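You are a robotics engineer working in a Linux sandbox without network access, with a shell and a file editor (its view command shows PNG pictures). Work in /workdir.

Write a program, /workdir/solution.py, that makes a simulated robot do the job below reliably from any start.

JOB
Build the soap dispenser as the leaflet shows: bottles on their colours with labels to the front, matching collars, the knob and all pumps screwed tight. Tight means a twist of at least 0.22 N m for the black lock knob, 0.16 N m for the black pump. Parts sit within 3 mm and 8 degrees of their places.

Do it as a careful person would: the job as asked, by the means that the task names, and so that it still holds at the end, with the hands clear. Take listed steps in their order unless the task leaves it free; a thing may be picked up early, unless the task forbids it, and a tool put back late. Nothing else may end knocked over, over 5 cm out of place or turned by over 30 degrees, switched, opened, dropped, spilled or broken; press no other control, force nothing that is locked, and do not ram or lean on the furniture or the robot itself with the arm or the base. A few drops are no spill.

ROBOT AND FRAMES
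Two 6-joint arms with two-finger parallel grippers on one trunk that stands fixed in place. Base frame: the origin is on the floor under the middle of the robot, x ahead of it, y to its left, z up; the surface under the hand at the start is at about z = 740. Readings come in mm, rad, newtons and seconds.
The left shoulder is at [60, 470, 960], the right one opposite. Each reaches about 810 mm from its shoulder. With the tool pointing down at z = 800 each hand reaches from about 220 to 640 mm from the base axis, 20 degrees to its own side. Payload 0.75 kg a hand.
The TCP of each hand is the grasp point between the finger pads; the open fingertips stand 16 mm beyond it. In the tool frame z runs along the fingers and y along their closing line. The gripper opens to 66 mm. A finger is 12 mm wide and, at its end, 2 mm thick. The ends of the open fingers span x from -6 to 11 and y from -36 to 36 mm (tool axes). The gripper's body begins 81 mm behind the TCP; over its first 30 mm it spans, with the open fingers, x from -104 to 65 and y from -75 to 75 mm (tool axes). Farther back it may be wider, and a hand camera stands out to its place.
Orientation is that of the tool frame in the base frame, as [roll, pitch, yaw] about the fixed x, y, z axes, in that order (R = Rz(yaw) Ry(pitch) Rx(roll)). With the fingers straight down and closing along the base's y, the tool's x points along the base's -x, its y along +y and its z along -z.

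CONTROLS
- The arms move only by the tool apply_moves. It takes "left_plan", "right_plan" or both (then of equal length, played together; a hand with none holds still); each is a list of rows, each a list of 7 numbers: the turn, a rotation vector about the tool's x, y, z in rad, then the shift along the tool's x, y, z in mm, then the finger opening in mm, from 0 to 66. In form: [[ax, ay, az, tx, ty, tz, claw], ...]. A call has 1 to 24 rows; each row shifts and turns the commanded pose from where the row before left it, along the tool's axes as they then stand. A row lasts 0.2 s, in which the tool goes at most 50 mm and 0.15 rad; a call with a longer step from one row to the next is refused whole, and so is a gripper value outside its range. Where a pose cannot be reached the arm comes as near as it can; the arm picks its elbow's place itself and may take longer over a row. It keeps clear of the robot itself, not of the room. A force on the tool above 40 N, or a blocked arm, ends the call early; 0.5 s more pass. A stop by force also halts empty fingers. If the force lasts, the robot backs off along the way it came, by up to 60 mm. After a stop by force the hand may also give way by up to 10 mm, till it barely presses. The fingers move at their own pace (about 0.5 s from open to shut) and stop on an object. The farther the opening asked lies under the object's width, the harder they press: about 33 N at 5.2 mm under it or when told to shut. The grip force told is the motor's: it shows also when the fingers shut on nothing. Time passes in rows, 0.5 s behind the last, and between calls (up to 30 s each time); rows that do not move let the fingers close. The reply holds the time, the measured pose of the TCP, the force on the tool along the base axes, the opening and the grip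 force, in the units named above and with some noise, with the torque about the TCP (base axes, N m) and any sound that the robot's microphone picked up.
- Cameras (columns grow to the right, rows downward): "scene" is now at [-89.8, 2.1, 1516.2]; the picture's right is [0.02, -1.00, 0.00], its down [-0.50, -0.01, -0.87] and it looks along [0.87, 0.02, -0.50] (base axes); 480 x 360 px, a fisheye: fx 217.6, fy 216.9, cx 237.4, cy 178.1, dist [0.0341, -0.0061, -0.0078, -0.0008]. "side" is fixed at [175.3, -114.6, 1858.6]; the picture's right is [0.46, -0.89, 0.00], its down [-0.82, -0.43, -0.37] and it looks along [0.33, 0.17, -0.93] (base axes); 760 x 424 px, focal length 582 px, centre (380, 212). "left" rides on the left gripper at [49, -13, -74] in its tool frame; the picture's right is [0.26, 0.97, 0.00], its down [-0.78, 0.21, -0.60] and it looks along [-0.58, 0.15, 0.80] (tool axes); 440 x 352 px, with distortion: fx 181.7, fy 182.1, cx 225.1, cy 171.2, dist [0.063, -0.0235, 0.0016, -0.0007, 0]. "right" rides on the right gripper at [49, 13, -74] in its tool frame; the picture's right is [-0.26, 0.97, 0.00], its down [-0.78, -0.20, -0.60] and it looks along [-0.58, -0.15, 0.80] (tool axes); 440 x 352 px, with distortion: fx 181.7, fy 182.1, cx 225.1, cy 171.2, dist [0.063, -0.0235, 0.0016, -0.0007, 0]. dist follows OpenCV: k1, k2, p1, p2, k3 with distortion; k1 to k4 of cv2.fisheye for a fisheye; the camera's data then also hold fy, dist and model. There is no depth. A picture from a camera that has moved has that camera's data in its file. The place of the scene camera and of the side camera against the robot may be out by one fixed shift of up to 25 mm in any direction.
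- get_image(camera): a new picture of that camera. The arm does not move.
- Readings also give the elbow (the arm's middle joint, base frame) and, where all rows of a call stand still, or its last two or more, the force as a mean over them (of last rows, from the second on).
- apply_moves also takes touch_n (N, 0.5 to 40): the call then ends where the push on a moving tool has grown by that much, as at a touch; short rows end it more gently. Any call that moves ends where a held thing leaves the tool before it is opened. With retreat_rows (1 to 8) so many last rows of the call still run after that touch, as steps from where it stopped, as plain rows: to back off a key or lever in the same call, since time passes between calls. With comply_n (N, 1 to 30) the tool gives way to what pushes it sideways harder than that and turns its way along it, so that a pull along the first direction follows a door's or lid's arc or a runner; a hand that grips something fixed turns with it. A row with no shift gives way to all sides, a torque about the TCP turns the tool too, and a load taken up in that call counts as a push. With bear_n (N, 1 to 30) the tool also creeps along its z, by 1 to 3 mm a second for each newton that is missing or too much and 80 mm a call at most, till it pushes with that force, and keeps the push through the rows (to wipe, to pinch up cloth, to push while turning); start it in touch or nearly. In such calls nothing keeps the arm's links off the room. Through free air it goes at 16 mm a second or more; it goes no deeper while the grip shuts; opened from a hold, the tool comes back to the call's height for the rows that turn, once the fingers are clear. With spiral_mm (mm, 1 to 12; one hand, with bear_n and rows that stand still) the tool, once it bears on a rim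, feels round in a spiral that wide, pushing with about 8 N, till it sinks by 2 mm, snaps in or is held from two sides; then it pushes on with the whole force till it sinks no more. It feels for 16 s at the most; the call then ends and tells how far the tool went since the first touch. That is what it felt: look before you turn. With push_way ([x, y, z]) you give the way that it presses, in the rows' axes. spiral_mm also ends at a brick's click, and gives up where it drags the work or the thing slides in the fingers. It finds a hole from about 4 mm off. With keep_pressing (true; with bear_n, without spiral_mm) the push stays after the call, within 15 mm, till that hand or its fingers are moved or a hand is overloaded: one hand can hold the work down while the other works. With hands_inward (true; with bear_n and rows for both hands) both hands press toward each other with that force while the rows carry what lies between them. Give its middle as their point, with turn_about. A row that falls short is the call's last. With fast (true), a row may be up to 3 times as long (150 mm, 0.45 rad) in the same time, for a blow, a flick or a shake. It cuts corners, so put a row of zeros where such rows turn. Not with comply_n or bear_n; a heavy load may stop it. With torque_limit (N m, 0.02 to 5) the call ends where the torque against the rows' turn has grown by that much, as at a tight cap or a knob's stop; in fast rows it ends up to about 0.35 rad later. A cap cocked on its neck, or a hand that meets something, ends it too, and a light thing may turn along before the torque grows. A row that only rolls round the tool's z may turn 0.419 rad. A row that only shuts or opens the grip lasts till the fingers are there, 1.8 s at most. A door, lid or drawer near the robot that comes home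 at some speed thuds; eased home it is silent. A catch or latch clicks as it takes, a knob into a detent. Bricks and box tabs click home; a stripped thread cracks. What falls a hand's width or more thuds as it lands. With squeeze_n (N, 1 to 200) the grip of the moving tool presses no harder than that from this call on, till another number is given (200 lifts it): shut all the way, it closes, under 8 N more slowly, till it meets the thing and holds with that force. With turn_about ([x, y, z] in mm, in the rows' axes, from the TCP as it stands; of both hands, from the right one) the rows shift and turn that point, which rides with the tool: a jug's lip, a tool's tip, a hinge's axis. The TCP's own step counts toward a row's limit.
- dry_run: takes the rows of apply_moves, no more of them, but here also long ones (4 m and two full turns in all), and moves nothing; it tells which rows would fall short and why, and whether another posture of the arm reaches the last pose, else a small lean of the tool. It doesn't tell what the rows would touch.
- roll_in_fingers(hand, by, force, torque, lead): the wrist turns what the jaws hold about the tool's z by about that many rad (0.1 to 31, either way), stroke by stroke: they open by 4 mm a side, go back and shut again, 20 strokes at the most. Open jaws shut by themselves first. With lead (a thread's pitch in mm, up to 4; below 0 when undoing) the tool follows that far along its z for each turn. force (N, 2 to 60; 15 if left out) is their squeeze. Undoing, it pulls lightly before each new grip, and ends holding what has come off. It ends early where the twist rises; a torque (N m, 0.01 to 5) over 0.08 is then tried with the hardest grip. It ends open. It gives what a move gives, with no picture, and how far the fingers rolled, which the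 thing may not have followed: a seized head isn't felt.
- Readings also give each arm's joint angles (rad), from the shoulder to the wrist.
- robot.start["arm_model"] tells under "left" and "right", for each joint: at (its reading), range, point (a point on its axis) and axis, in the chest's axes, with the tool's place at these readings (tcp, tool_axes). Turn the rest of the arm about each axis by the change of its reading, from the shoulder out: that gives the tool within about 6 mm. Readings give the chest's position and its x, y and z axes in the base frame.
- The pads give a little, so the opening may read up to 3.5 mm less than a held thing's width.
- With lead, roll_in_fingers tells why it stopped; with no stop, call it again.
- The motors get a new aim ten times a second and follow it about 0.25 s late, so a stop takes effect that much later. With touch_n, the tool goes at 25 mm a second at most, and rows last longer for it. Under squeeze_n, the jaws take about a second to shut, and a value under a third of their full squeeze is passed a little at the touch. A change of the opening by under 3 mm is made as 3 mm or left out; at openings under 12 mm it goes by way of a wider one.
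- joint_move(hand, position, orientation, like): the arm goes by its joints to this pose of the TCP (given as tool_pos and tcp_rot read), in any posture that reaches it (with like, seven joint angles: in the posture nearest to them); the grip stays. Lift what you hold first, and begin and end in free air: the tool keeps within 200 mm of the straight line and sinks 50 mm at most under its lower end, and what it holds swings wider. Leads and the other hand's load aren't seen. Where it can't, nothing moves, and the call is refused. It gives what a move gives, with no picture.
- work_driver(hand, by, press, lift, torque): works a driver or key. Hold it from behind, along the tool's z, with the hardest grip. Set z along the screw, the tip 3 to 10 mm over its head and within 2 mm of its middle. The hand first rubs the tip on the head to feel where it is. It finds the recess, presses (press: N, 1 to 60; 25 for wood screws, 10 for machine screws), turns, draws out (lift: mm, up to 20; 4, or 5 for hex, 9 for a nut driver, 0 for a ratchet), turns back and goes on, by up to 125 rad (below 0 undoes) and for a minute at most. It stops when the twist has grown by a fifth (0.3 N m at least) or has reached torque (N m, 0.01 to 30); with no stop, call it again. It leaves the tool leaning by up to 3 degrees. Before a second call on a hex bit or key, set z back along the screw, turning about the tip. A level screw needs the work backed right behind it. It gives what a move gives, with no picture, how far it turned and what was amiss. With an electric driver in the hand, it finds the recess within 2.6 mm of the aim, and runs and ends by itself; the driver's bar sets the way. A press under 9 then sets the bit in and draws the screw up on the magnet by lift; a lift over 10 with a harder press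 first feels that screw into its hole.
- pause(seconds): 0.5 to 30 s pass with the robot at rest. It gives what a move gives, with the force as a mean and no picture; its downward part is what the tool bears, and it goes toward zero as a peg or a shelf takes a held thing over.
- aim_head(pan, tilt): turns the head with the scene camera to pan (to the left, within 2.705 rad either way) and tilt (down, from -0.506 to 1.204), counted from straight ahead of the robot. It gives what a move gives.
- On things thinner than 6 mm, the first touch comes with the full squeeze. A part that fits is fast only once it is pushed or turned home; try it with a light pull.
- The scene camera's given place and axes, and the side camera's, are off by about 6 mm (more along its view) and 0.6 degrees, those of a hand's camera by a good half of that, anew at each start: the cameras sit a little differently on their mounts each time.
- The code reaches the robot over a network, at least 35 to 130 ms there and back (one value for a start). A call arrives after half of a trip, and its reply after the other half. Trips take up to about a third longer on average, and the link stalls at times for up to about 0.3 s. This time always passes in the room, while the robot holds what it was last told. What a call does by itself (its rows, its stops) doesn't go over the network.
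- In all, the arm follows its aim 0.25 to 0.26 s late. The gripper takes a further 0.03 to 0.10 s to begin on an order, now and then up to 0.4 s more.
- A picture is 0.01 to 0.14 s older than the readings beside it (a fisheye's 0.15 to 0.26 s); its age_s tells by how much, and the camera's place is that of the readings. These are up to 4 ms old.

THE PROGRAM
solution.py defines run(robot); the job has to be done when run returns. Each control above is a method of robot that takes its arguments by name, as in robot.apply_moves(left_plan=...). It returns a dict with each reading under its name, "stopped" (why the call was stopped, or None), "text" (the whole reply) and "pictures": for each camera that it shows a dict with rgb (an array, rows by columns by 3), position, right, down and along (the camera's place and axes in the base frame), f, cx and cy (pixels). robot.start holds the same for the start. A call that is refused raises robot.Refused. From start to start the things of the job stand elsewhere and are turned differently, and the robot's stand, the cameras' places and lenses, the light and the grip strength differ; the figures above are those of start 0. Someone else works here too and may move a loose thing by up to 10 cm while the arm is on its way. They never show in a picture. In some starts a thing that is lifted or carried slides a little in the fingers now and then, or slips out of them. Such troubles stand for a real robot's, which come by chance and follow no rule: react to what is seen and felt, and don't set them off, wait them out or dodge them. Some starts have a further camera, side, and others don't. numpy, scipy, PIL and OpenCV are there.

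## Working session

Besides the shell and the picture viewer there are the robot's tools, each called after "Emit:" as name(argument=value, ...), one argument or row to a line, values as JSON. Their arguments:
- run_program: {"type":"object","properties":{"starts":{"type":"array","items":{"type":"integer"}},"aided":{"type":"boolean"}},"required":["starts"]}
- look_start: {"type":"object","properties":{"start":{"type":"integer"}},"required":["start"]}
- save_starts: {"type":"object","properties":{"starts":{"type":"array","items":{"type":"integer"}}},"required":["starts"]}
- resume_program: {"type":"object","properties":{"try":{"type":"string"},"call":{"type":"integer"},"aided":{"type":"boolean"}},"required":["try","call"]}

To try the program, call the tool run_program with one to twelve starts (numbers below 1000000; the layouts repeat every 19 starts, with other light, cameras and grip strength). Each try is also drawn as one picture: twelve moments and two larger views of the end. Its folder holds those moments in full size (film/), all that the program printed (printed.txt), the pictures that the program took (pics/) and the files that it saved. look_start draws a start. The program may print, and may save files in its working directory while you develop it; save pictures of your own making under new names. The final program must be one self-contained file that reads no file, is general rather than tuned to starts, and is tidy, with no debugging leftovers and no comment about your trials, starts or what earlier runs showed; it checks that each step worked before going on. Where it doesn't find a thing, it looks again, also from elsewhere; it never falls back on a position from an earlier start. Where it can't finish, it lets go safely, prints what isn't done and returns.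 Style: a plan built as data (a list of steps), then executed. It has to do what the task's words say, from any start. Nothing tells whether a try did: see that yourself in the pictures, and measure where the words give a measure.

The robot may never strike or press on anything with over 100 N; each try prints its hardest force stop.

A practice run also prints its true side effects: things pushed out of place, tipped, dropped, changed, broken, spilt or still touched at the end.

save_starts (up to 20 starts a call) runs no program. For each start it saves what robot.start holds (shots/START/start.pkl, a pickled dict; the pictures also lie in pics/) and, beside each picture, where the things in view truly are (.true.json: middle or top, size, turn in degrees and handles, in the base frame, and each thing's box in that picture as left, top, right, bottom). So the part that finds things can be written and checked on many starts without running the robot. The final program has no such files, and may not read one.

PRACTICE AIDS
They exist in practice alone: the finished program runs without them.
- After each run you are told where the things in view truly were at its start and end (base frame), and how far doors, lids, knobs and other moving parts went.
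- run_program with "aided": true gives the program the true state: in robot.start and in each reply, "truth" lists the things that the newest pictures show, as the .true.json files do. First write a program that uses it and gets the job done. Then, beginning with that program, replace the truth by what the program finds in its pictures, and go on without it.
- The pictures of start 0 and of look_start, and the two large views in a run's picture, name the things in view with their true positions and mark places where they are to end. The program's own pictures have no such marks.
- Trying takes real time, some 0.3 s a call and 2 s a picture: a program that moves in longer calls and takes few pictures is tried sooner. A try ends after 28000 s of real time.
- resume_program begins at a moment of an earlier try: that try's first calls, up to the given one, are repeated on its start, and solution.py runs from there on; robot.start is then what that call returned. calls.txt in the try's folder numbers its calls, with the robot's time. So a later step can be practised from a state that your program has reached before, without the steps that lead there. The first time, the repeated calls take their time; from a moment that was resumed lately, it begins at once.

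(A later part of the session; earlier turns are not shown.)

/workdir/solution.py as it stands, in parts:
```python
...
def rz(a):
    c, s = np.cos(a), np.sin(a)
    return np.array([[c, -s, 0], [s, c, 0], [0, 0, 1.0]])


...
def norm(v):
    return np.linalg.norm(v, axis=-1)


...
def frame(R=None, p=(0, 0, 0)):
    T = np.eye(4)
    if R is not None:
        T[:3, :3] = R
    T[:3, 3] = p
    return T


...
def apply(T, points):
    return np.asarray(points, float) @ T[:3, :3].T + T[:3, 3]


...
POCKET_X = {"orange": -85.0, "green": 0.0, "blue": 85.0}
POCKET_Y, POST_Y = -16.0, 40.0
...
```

Emit:
run_program(
  starts=[514,515,516,517,518,519],
)

```text
start 514: the program ran to its end; ended at 861 s after 588 calls; force stops 0; side effects: none; picture: runs/045_start514/film.png
truly, at the start (base frame, mm): dispenser stand middle [455.0, -144.0, 804.0], turned 82.0 degrees; orange shampoo bottle middle [494.0, 279.0, 803.0], turned -72.0 degrees; green conditioner bottle middle [474.0, 45.0, 803.0], turned -118.0 degrees; blue shower gel bottle middle [452.0, 187.0, 803.0], turned -90.0 degrees; lock plate middle [276.0, -158.0, 756.0], turned -93.0 degrees; orange collar middle [262.0, 116.0, 744.0], turned -96.0 degrees; green collar middle [327.0, 193.0, 744.0], turned -77.0 degrees; blue collar middle [267.0, 45.0, 744.0], turned 134.0 degrees; black lock knob middle [341.0, -369.0, 749.0], turned 110.0 degrees; black pump middle [581.0, -411.0, 823.0], turned -110.0 degrees; black pump middle [568.0, -484.0, 823.0], turned -94.0 degrees; black pump middle [534.0, -632.0, 754.0], turned -116.0 degrees; oak plate rest middle [254.0, -157.0, 747.0], turned -93.0 degrees
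truly, at the end (base frame, mm): dispenser stand middle [452.0, -143.0, 804.0], turned 83.0 degrees; orange shampoo bottle middle [459.0, -230.0, 814.0], turned 82.0 degrees; green conditioner bottle middle [468.0, -146.0, 814.0], turned 82.0 degrees; blue shower gel bottle middle [478.0, -61.0, 814.0], turned 83.0 degrees; lock plate middle [448.0, -142.0, 852.0], turned 84.0 degrees; orange collar middle [459.0, -229.0, 859.0], turned -102.0 degrees; green collar middle [468.0, -145.0, 859.0], turned 96.0 degrees; blue collar middle [477.0, -61.0, 859.0], turned 75.0 degrees; black lock knob middle [413.0, -139.0, 863.0], turned 176.0 degrees; black pump middle [459.0, -143.0, 838.0], turned -105.0 degrees; black pump middle [470.0, -58.0, 838.0], turned -115.0 degrees; black pump middle [452.0, -224.0, 838.0], turned -136.0 degrees; oak pump rack middle [576.0, -485.0, 794.0], turned -100.0 degrees
The dispenser is built.

start 515: the program ran to its end; ended at 808 s after 568 calls; force stops 0; side effects: none; picture: runs/045_start515/film.png
truly, at the start (base frame, mm): dispenser stand middle [407.0, -165.0, 804.0], turned -96.0 degrees; orange shampoo bottle middle [370.0, 242.0, 803.0], turned -69.0 degrees; green conditioner bottle middle [376.0, 20.0, 803.0], turned -70.0 degrees; blue shower gel bottle middle [460.0, 55.0, 803.0], turned -63.0 degrees; lock plate middle [242.0, -213.0, 756.0], turned -86.0 degrees; orange collar middle [215.0, 14.0, 744.0], turned -139.0 degrees; green collar middle [235.0, 174.0, 744.0], turned -109.0 degrees; blue collar middle [287.0, 16.0, 744.0], turned -56.0 degrees; black lock knob middle [326.0, -472.0, 749.0], turned -111.0 degrees; black pump middle [435.0, -421.0, 823.0], turned -114.0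 degrees; black pump middle [418.0, -494.0, 823.0], turned -98.0 degrees; black pump middle [401.0, -565.0, 823.0], turned -90.0 degrees; oak plate rest middle [220.0, -215.0, 747.0], turned -86.0 degrees; oak pump rack middle [426.0, -495.0, 794.0], turned -104.0 degrees; leaflet middle [654.0, -109.0, 873.0], turned -84.0 degrees
truly, at the end (base frame, mm): dispenser stand middle [407.0, -166.0, 804.0], turned -96.0 degrees; orange shampoo bottle middle [399.0, -80.0, 814.0], turned -97.0 degrees; green conditioner bottle middle [390.0, -164.0, 814.0], turned -98.0 degrees; blue shower gel bottle middle [380.0, -249.0, 814.0], turned -98.0 degrees; lock plate middle [410.0, -165.0, 852.0], turned -97.0 degrees; orange collar middle [399.0, -79.0, 859.0], turned 126.0 degrees; green collar middle [389.0, -164.0, 859.0], turned -149.0 degrees; blue collar middle [379.0, -249.0, 859.0], turned 85.0 degrees; black lock knob middle [445.0, -170.0, 863.0], turned -86.0 degrees; black pump middle [372.0, -246.0, 838.0], turned -106.0 degrees; black pump middle [405.0, -74.0, 838.0], turned 135.0 degrees; black pump middle [381.0, -161.0, 838.0], turned -107.0 degrees; oak pump rack middle [427.0, -495.0, 794.0], turned -103.0 degrees
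While trying to lay the lock plate over the necks: the plate does not go all the way down.
While trying to lay the lock plate over the necks: the plate does not go all the way down.
While trying to set a pump into the green bottle: the pump is not as it was seen.
The dispenser is built.

start 516: the program ran to its end; ended at 980 s after 643 calls; force stops 0; side effects: none; picture: runs/045_start516/film.png
truly, at the start (base frame, mm): dispenser stand middle [475.0, -101.0, 804.0], turned -106.0 degrees; orange shampoo bottle middle [454.0, 327.0, 803.0], turned -95.0 degrees; green conditioner bottle middle [528.0, 91.0, 803.0], turned -128.0 degrees; blue shower gel bottle middle [449.0, 224.0, 803.0], turned -79.0 degrees; lock plate middle [288.0, -45.0, 756.0], turned -71.0 degrees; orange collar middle [321.0, 194.0, 744.0], turned -116.0 degrees; green collar middle [334.0, 288.0, 744.0], turned -135.0 degrees; blue collar middle [411.0, 139.0, 744.0], turned -83.0 degrees; black lock knob middle [368.0, -330.0, 749.0], turned -161.0 degrees; black pump middle [522.0, -363.0, 823.0], turned -110.0 degrees; black pump middle [509.0, -436.0, 823.0], turned -94.0 degrees; black pump middle [483.0, -552.0, 754.0], turned 6.0 degrees; oak plate rest middle [267.0, -52.0, 747.0], turned -71.0 degrees; leaflet middle [713.0, 4.0, 873.0], turned -91.0 degrees
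truly, at the end (base frame, mm): dispenser stand middle [473.0, -101.0, 804.0], turned -105.0 degrees; orange shampoo bottle middle [478.0, -15.0, 814.0], turned -106.0 degrees; green conditioner bottle middle [456.0, -97.0, 814.0], turned -106.0 degrees; blue shower gel bottle middle [434.0, -179.0, 814.0], turned -106.0 degrees; lock plate middle [476.0, -103.0, 852.0], turned -105.0 degrees; orange collar middle [477.0, -15.0, 859.0], turned -12.0 degrees; green collar middle [456.0, -97.0, 859.0], turned -87.0 degrees; blue collar middle [434.0, -179.0, 859.0], turned 159.0 degrees; black lock knob middle [510.0, -111.0, 863.0], turned -49.0 degrees; black pump middle [449.0, -102.0, 838.0], turned -52.0 degrees; black pump middle [479.0, -7.0, 838.0], turned 170.0 degrees; black pump middle [427.0, -174.0, 838.0], turned -127.0 degrees; oak pump rack middle [515.0, -437.0, 794.0], turned -100.0 degrees
While trying to put the blue collar on its bottle: the blue collar does not go all the way down.
While trying to put the blue collar on its bottle: the blue collar is not as it was seen.
The dispenser is built.

start 517: the program ran to its end; ended at 801 s after 593 calls; force stops 0; side effects: none; picture: runs/045_start517/film.png
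truly, at the start (base frame, mm): dispenser stand middle [407.0, -18.0, 804.0], turned -85.0 degrees; orange shampoo bottle middle [326.0, 457.0, 803.0], turned -117.0 degrees; green conditioner bottle middle [448.0, 218.0, 803.0], turned -73.0 degrees; blue shower gel bottle middle [528.0, 333.0, 803.0], turned 129.0 degrees; lock plate middle [212.0, -8.0, 756.0], turned -87.0 degrees; orange collar middle [233.0, 296.0, 744.0], turned -79.0 degrees; green collar middle [378.0, 307.0, 744.0], turned -65.0 degrees; blue collar middle [275.0, 221.0, 744.0], turned -116.0 degrees; black lock knob middle [300.0, -201.0, 749.0], turned -97.0 degrees; black pump middle [411.0, -274.0, 823.0], turned -100.0 degrees; black pump middle [411.0, -348.0, 823.0], turned -84.0 degrees; black pump middle [411.0, -422.0, 823.0], turned -76.0 degrees; oak plate rest middle [190.0, -9.0, 747.0], turned -87.0 degrees; leaflet middle [619.0, -77.0, 873.0], turned -87.0 degrees; oak pump rack middle [419.0, -347.0, 794.0], turned -90.0 degrees
truly, at the end (base frame, mm): dispenser stand middle [406.0, -17.0, 804.0], turned -84.0 degrees; orange shampoo bottle middle [380.0, 66.0, 814.0], turned -85.0 degrees; green conditioner bottle middle [389.0, -20.0, 814.0], turned -84.0 degrees; blue shower gel bottle middle [398.0, -104.0, 814.0], turned -86.0 degrees; lock plate middle [410.0, -16.0, 852.0], turned -84.0 degrees; orange collar middle [380.0, 66.0, 859.0], turned 50.0 degrees; green collar middle [389.0, -19.0, 859.0], turned 30.0 degrees; blue collar middle [398.0, -103.0, 859.0], turned -48.0 degrees; black lock knob middle [445.0, -13.0, 863.0], turned -40.0 degrees; black pump middle [382.0, -25.0, 838.0], turned -49.0 degrees; black pump middle [402.0, -111.0, 838.0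], turned 28.0 degrees; black pump middle [376.0, 74.0, 838.0], turned -154.0 degrees; oak pump rack middle [423.0, -347.0, 794.0], turned -90.0 degrees
The dispenser is built.

start 518: the program ran to its end; ended at 844 s after 606 calls; force stops 0; side effects: none; picture: runs/045_start518/film.png
truly, at the start (base frame, mm): dispenser stand middle [443.0, -40.0, 804.0], turned -99.0 degrees; orange shampoo bottle middle [435.0, 317.0, 803.0], turned -90.0 degrees; green conditioner bottle middle [496.0, 149.0, 803.0], turned -96.0 degrees; blue shower gel bottle middle [541.0, 298.0, 803.0], turned -161.0 degrees; lock plate middle [279.0, -54.0, 756.0], turned -80.0 degrees; orange collar middle [280.0, 238.0, 744.0], turned -89.0 degrees; green collar middle [340.0, 311.0, 744.0], turned -59.0 degrees; blue collar middle [340.0, 137.0, 744.0], turned -96.0 degrees; black lock knob middle [297.0, -276.0, 749.0], turned 171.0 degrees; black pump middle [553.0, -316.0, 823.0], turned -109.0 degrees; black pump middle [541.0, -389.0, 823.0], turned -93.0 degrees; black pump middle [524.0, -535.0, 754.0], turned 40.0 degrees; oak plate rest middle [258.0, -58.0, 747.0], turned -80.0 degrees; leaflet middle [692.0, -11.0, 873.0], turned -97.0 degrees; oak pump rack middle [549.0, -390.0, 794.0], turned -99.0 degrees
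truly, at the end (base frame, mm): dispenser stand middle [442.0, -40.0, 804.0], turned -99.0 degrees; orange shampoo bottle middle [438.0, 46.0, 814.0], turned -101.0 degrees; green conditioner bottle middle [425.0, -38.0, 814.0], turned -100.0 degrees; blue shower gel bottle middle [412.0, -122.0, 814.0], turned -100.0 degrees; lock plate middle [447.0, -41.0, 852.0], turned -99.0 degrees; orange collar middle [439.0, 46.0, 859.0], turned 116.0 degrees; green collar middle [425.0, -37.0, 859.0], turned 140.0 degrees; blue collar middle [412.0, -121.0, 859.0], turned -77.0 degrees; black lock knob middle [480.0, -46.0, 863.0], turned -120.0 degrees; black pump middle [432.0, 40.0, 838.0], turned -46.0 degrees; black pump middle [423.0, -46.0, 838.0], turned -16.0 degrees; black pump middle [413.0, -130.0, 838.0], turned 12.0 degrees; oak pump rack middle [550.0, -390.0, 794.0], turned -99.0 degrees
While trying to stand the green bottle on its colour: the green bottle is not seen in the fingers.
While trying to set a pump into the blue bottle: the pump did not come up.
The dispenser is built.

start 519: the program ran to its end; ended at 843 s after 614 calls; force stops 0; side effects: none; picture: runs/045_start519/film.png
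truly, at the start (base frame, mm): dispenser stand middle [481.0, -41.0, 804.0], turned -98.0 degrees; orange shampoo bottle middle [592.0, 250.0, 803.0], turned 91.0 degrees; green conditioner bottle middle [503.0, 159.0, 803.0], turned -91.0 degrees; blue shower gel bottle middle [485.0, 287.0, 803.0], turned 63.0 degrees; lock plate middle [282.0, -103.0, 756.0], turned -105.0 degrees; orange collar middle [311.0, 271.0, 744.0], turned -78.0 degrees; green collar middle [385.0, 387.0, 744.0], turned -90.0 degrees; blue collar middle [351.0, 109.0, 744.0], turned -113.0 degrees; black lock knob middle [282.0, -268.0, 749.0], turned 3.0 degrees; black pump middle [500.0, -300.0, 823.0], turned -107.0 degrees; black pump middle [490.0, -374.0, 823.0], turned -91.0 degrees; black pump middle [467.0, -513.0, 754.0], turned 8.0 degrees; oak plate rest middle [261.0, -97.0, 747.0], turned -105.0 degrees; oak pump rack middle [499.0, -374.0, 794.0], turned -97.0 degrees; leaflet middle [715.0, -144.0, 873.0], turned -86.0 degrees
truly, at the end (base frame, mm): dispenser stand middle [480.0, -42.0, 804.0], turned -98.0 degrees; orange shampoo bottle middle [476.0, 45.0, 814.0], turned -100.0 degrees; green conditioner bottle middle [465.0, -39.0, 814.0], turned -98.0 degrees; blue shower gel bottle middle [451.0, -123.0, 814.0], turned -99.0 degrees; lock plate middle [485.0, -41.0, 852.0], turned -98.0 degrees; orange collar middle [476.0, 45.0, 859.0], turned 147.0 degrees; green collar middle [464.0, -38.0, 859.0], turned -69.0 degrees; blue collar middle [451.0, -123.0, 859.0], turned 150.0 degrees; black lock knob middle [519.0, -47.0, 863.0], turned -125.0 degrees; black pump middle [464.0, -47.0, 838.0], turned -1.0 degrees; black pump middle [478.0, 53.0, 838.0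], turned 162.0 degrees; black pump middle [457.0, -117.0, 838.0], turned 134.0 degrees; oak pump rack middle [501.0, -375.0, 794.0], turned -97.0 degrees
The dispenser is built.
```

Emit:
run_program(
  starts=[520,521,522,523],
)

```text
start 520: the program ran to its end; ended at 972 s after 648 calls; force stops 0; side effects: none; picture: runs/046_start520/film.png
truly, at the start (base frame, mm): dispenser stand middle [481.0, -57.0, 804.0], turned -95.0 degrees; orange shampoo bottle middle [475.0, 355.0, 803.0], turned -65.0 degrees; green conditioner bottle middle [441.0, 162.0, 803.0], turned 106.0 degrees; blue shower gel bottle middle [636.0, 163.0, 803.0], turned -47.0 degrees; lock plate middle [325.0, -2.0, 756.0], turned -100.0 degrees; orange collar middle [428.0, 268.0, 744.0], turned -105.0 degrees; green collar middle [289.0, 332.0, 744.0], turned -82.0 degrees; blue collar middle [348.0, 220.0, 744.0], turned -93.0 degrees; black lock knob middle [318.0, -236.0, 749.0], turned 170.0 degrees; black pump middle [487.0, -306.0, 823.0], turned -128.0 degrees; black pump middle [452.0, -371.0, 823.0], turned -112.0 degrees; black pump middle [417.0, -436.0, 823.0], turned -104.0 degrees; oak plate rest middle [304.0, 1.0, 747.0], turned -100.0 degrees; oak pump rack middle [460.0, -375.0, 794.0], turned -118.0 degrees
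truly, at the end (base frame, mm): dispenser stand middle [477.0, -52.0, 804.0], turned -98.0 degrees; orange shampoo bottle middle [472.0, 34.0, 814.0], turned -99.0 degrees; green conditioner bottle middle [461.0, -49.0, 814.0], turned -99.0 degrees; blue shower gel bottle middle [448.0, -134.0, 814.0], turned -99.0 degrees; lock plate middle [481.0, -53.0, 852.0], turned -99.0 degrees; orange collar middle [472.0, 34.0, 859.0], turned -57.0 degrees; green collar middle [460.0, -50.0, 859.0], turned 146.0 degrees; blue collar middle [448.0, -133.0, 859.0], turned 172.0 degrees; black lock knob middle [516.0, -57.0, 863.0], turned 4.0 degrees; black pump middle [453.0, -53.0, 838.0], turned -61.0 degrees; black pump middle [457.0, -136.0, 838.0], turned 74.0 degrees; black pump middle [477.0, 27.0, 838.0], turned 35.0 degrees; oak pump rack middle [464.0, -374.0, 794.0], turned -118.0 degrees
The dispenser is built.

start 521: the program ran to its end; ended at 789 s after 549 calls; force stops 0; side effects: none; picture: runs/046_start521/film.png
truly, at the start (base frame, mm): dispenser stand middle [389.0, -99.0, 804.0], turned -87.0 degrees; orange shampoo bottle middle [519.0, 372.0, 803.0], turned -111.0 degrees; green conditioner bottle middle [448.0, 175.0, 803.0], turned -134.0 degrees; blue shower gel bottle middle [460.0, 270.0, 803.0], turned -113.0 degrees; lock plate middle [246.0, -94.0, 756.0], turned -92.0 degrees; orange collar middle [235.0, 245.0, 744.0], turned -95.0 degrees; green collar middle [340.0, 280.0, 744.0], turned -81.0 degrees; blue collar middle [356.0, 132.0, 744.0], turned -90.0 degrees; black lock knob middle [342.0, -300.0, 749.0], turned -76.0 degrees; black pump middle [458.0, -277.0, 749.0], turned -125.0 degrees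; black pump middle [446.0, -397.0, 823.0], turned -81.0 degrees; black pump middle [450.0, -470.0, 823.0], turned -73.0 degrees; oak plate rest middle [225.0, -93.0, 747.0], turned -92.0 degrees
truly, at the end (base frame, mm): dispenser stand middle [387.0, -100.0, 804.0], turned -86.0 degrees; orange shampoo bottle middle [364.0, -16.0, 814.0], turned -86.0 degrees; green conditioner bottle middle [371.0, -101.0, 814.0], turned -88.0 degrees; blue shower gel bottle middle [376.0, -186.0, 814.0], turned -87.0 degrees; lock plate middle [391.0, -99.0, 852.0], turned -86.0 degrees; orange collar middle [364.0, -16.0, 859.0], turned 3.0 degrees; green collar middle [370.0, -101.0, 859.0], turned 163.0 degrees; blue collar middle [376.0, -186.0, 859.0], turned -26.0 degrees; black lock knob middle [426.0, -97.0, 863.0], turned -64.0 degrees; black pump middle [369.0, -180.0, 838.0], turned -129.0 degrees; black pump middle [377.0, -96.0, 838.0], turned 130.0 degrees; black pump middle [357.0, -20.0, 838.0], turned -61.0 degrees; oak pump rack middle [457.0, -396.0, 794.0], turned -87.0 degrees
The dispenser is built.

start 522: the program ran to its end; ended at 1042 s after 750 calls; force stops 0; side effects: none; picture: runs/046_start522/film.png
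truly, at the start (base frame, mm): dispenser stand middle [409.0, -41.0, 804.0], turned 102.0 degrees; orange shampoo bottle middle [375.0, 398.0, 803.0], turned -102.0 degrees; green conditioner bottle middle [523.0, 189.0, 803.0], turned -80.0 degrees; blue shower gel bottle middle [427.0, 280.0, 803.0], turned 103.0 degrees; lock plate middle [228.0, -95.0, 756.0], turned -96.0 degrees; orange collar middle [218.0, 134.0, 744.0], turned -74.0 degrees; green collar middle [319.0, 255.0, 744.0], turned -11.0 degrees; blue collar middle [292.0, 168.0, 744.0], turned -104.0 degrees; black lock knob middle [321.0, -242.0, 749.0], turned -94.0 degrees; black pump middle [431.0, -281.0, 823.0], turned -79.0 degrees; black pump middle [457.0, -350.0, 823.0], turned -63.0 degrees; black pump middle [516.0, -503.0, 754.0], turned -116.0 degrees; oak plate rest middle [207.0, -93.0, 747.0], turned -96.0 degrees; oak pump rack middle [464.0, -346.0, 794.0], turned -69.0 degrees; leaflet middle [687.0, 20.0, 873.0], turned -94.0 degrees
truly, at the end (base frame, mm): dispenser stand middle [409.0, -41.0, 804.0], turned 102.0 degrees; orange shampoo bottle middle [443.0, -121.0, 814.0], turned 100.0 degrees; green conditioner bottle middle [426.0, -37.0, 814.0], turned 101.0 degrees; blue shower gel bottle middle [408.0, 46.0, 814.0], turned 100.0 degrees; lock plate middle [404.0, -43.0, 852.0], turned 102.0 degrees; orange collar middle [442.0, -121.0, 859.0], turned -88.0 degrees; green collar middle [426.0, -38.0, 859.0], turned 11.0 degrees; blue collar middle [408.0, 45.0, 859.0], turned -24.0 degrees; black lock knob middle [371.0, -49.0, 863.0], turned 41.0 degrees; black pump middle [422.0, -45.0, 838.0], turned -28.0 degrees; black pump middle [400.0, 47.0, 838.0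], turned -102.0 degrees; black pump middle [436.0, -115.0, 838.0], turned -129.0 degrees; oak pump rack middle [466.0, -344.0, 794.0], turned -71.0 degrees
While trying to stand the orange bottle on its colour: the orange bottle has shifted in the fingers.
While trying to stand the green bottle on its colour: the green bottle has shifted in the fingers.
The dispenser is built.

start 523: the program ran to its end; ended at 738 s after 547 calls; force stops 0; side effects: none; picture: runs/046_start523/film.png
truly, at the start (base frame, mm): dispenser stand middle [435.0, -26.0, 804.0], turned -87.0 degrees; orange shampoo bottle middle [573.0, 369.0, 803.0], turned -55.0 degrees; green conditioner bottle middle [568.0, 155.0, 803.0], turned -125.0 degrees; blue shower gel bottle middle [572.0, 272.0, 803.0], turned -5.0 degrees; lock plate middle [280.0, -58.0, 756.0], turned -85.0 degrees; orange collar middle [472.0, 208.0, 744.0], turned -72.0 degrees; green collar middle [352.0, 355.0, 744.0], turned -80.0 degrees; blue collar middle [388.0, 187.0, 744.0], turned -18.0 degrees; black lock knob middle [282.0, -233.0, 749.0], turned -121.0 degrees; black pump middle [431.0, -313.0, 823.0], turned -110.0 degrees; black pump middle [417.0, -386.0, 823.0], turned -94.0 degrees; black pump middle [405.0, -458.0, 823.0], turned -86.0 degrees; oak plate rest middle [259.0, -60.0, 747.0], turned -85.0 degrees; leaflet middle [653.0, -139.0, 873.0], turned -81.0 degrees; oak pump rack middle [426.0, -387.0, 794.0], turned -100.0 degrees
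truly, at the end (base frame, mm): dispenser stand middle [436.0, -26.0, 804.0], turned -88.0 degrees; orange shampoo bottle middle [416.0, 58.0, 814.0], turned -89.0 degrees; green conditioner bottle middle [419.0, -27.0, 814.0], turned -90.0 degrees; blue shower gel bottle middle [422.0, -112.0, 814.0], turned -90.0 degrees; lock plate middle [440.0, -26.0, 852.0], turned -88.0 degrees; orange collar middle [416.0, 58.0, 859.0], turned -7.0 degrees; green collar middle [419.0, -27.0, 859.0], turned -28.0 degrees; blue collar middle [422.0, -112.0, 859.0], turned 46.0 degrees; black lock knob middle [475.0, -25.0, 863.0], turned -37.0 degrees; black pump middle [415.0, 49.0, 838.0], turned -7.0 degrees; black pump middle [416.0, -35.0, 838.0], turned -22.0 degrees; black pump middle [428.0, -105.0, 838.0], turned 144.0 degrees; oak pump rack middle [429.0, -387.0, 794.0], turned -99.0 degrees
The dispenser is built.
```

```bash
cd /workdir; cmp solution.py runs/046_start523/solution.py && cmp solution.py runs/045_start514/solution.py && echo "same file as in the ten tries"
grep -nE "open\(|pickle|imwrite|truth|start [0-9]|run 0|TODO|debug|\.save|\.load" solution.py; grep -n "^import\|^from" solution.py; grep -c "" solution.py; grep -n "print(" solution.py
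python3 - <<'E'
exec(open('/workdir/solution.py').read())
# stand(x,y,yaw), orange, green, blue bottles (x,y,yaw), plate (x,y,yaw), collars o,g,b (x,y), knob (x,y)
D={514:[(452,-143,83),(459,-230,82),(468,-146,82),(478,-61,83),(448,-142,84),(459,-229),(468,-145),(477,-61),(413,-139)],
515:[(407,-166,-96),(399,-80,-97),(390,-164,-98),(380,-249,-98),(410,-165,-97),(399,-79),(389,-164),(379,-249),(445,-170)],
516:[(473,-101,-105),(478,-15,-106),(456,-97,-106),(434,-179,-106),(476,-103,-105),(477,-15),(456,-97),(434,-179),(510,-111)],
517:[(406,-17,-84),(380,66,-85),(389,-20,-84),(398,-104,-86),(410,-16,-84),(380,66),(389,-19),(398,-103),(445,-13)],
518:[(442,-40,-99),(438,46,-101),(425,-38,-100),(412,-122,-100),(447,-41,-99),(439,46),(425,-37),(412,-121),(480,-46)],
519:[(480,-42,-98),(476,45,-100),(465,-39,-98),(451,-123,-99),(485,-41,-98),(476,45),(464,-38),(451,-123),(519,-47)],
520:[(477,-52,-98),(472,34,-99),(461,-49,-99),(448,-134,-99),(481,-53,-99),(472,34),(460,-50),(448,-133),(516,-57)],
521:[(387,-100,-86),(364,-16,-86),(371,-101,-88),(376,-186,-87),(391,-99,-86),(364,-16),(370,-101),(376,-186),(426,-97)],
522:[(409,-41,102),(443,-121,100),(426,-37,101),(408,46,100),(404,-43,102),(442,-121),(426,-38),(408,45),(371,-49)],
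523:[(436,-26,-88),(416,58,-89),(419,-27,-90),(422,-112,-90),(440,-26,-88),(416,58),(419,-27),(422,-112),(475,-25)]}
pk=[(POCKET_X[c],POCKET_Y) for c in ('orange','green','blue')]; want=[*pk,(0,POCKET_Y+21.5),*pk,(0,POST_Y)]
for s,(st,*parts) in D.items():
    S=frame(rz(np.radians(st[2])),(st[0],st[1],0))
    off=[norm(apply(S,(*w,0))[:2]-p[:2]) for w,p in zip(want,parts)]
    print(s,'worst offset %.1f mm'%max(off),'worst turn',max(abs(p[2]-st[2]) for p in parts[:4]),'deg')
E
```

```text
same file as in the ten tries
1005:    kept = belief.saved()
1020:    start = belief.saved()
1032:                seen = refit(view, seen, family, things, belief, belief.saved(), doubts, 0.2, least)
1165:    saved = belief.saved()
7:import contextlib
8:import copy
9:from collections import namedtuple
11:import cv2
12:import numpy as np
13:from scipy.spatial.transform import Rotation
2205
2177:            print(f"While trying to {step.words}: {trouble}.")
2199:        print("The dispenser is built.")
2201:        print(f"Giving up: {trouble}. Not done:", "; ".join(step.words for step in plan) if plan else "the whole job")
2205:        print(f"The hands could not be cleared: {trouble}.")
514 worst offset 1.6 mm worst turn 1 deg
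515 worst offset 3.2 mm worst turn 2 deg
516 worst offset 2.6 mm worst turn 1 deg
517 worst offset 1.7 mm worst turn 2 deg
518 worst offset 1.6 mm worst turn 2 deg
519 worst offset 1.8 mm worst turn 2 deg
520 worst offset 1.6 mm worst turn 1 deg
521 worst offset 1.6 mm worst turn 2 deg
522 worst offset 1.5 mm worst turn 2 deg
523 worst offset 1.5 mm worst turn 2 deg
```

View /workdir/runs/046_start522/film.png

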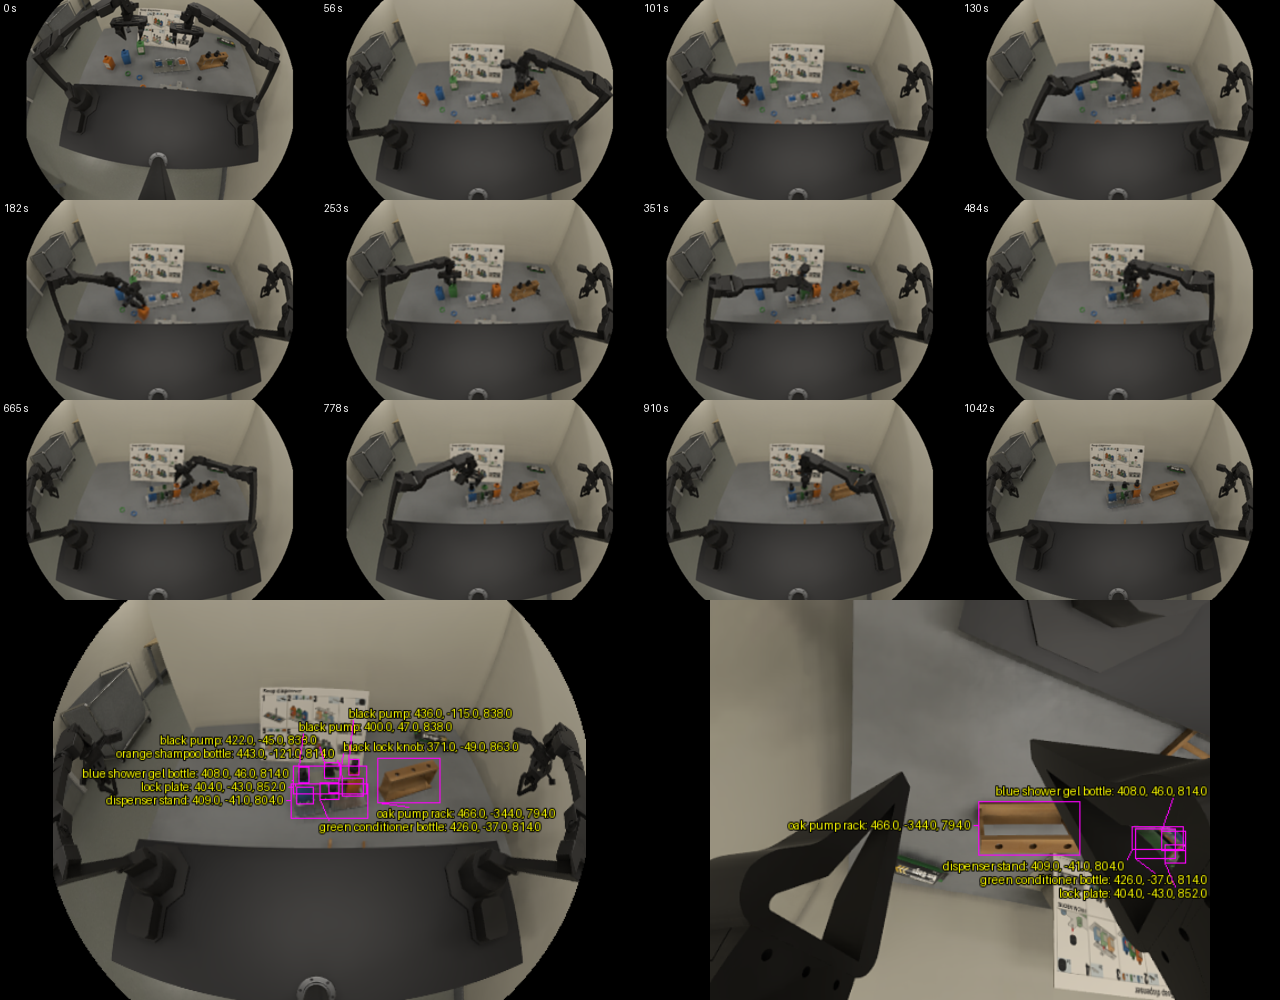

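```bash
cd /workdir; python3 - <<'E'
exec(open('/workdir/solution.py').read())
names='orange bottle,green bottle,blue bottle,plate,orange collar,green collar,blue collar,knob'.split(',')
parts=[(399,-80),(390,-164),(380,-249),(410,-165),(399,-79),(389,-164),(379,-249),(445,-170)]
pk=[(POCKET_X[c],POCKET_Y) for c in ('orange','green','blue')]; want=[*pk,(0,POCKET_Y+21.5),*pk,(0,POST_Y)]
for yaw in (-96.5,-96,-95.5):
    S=frame(rz(np.radians(yaw)),(407,-166,0))
    print(yaw,{n:round(float(norm(apply(S,(*w,0))[:2]-p)),1) for n,w,p in zip(names,want,parts)})
E
```

```text
-96.5 {'orange bottle': 1.7, 'green bottle': 1.1, 'blue bottle': 1.5, 'plate': 3.0, 'orange collar': 1.9, 'green collar': 2.1, 'blue collar': 2.5, 'knob': 1.8}
-96 {'orange bottle': 1.0, 'green bottle': 1.1, 'blue bottle': 2.2, 'plate': 2.9, 'orange collar': 1.3, 'green collar': 2.1, 'blue collar': 3.2, 'knob': 1.8}
-95.5 {'orange bottle': 0.3, 'green bottle': 1.2, 'blue bottle': 2.9, 'plate': 2.9, 'orange collar': 0.9, 'green collar': 2.1, 'blue collar': 3.9, 'knob': 1.8}
```

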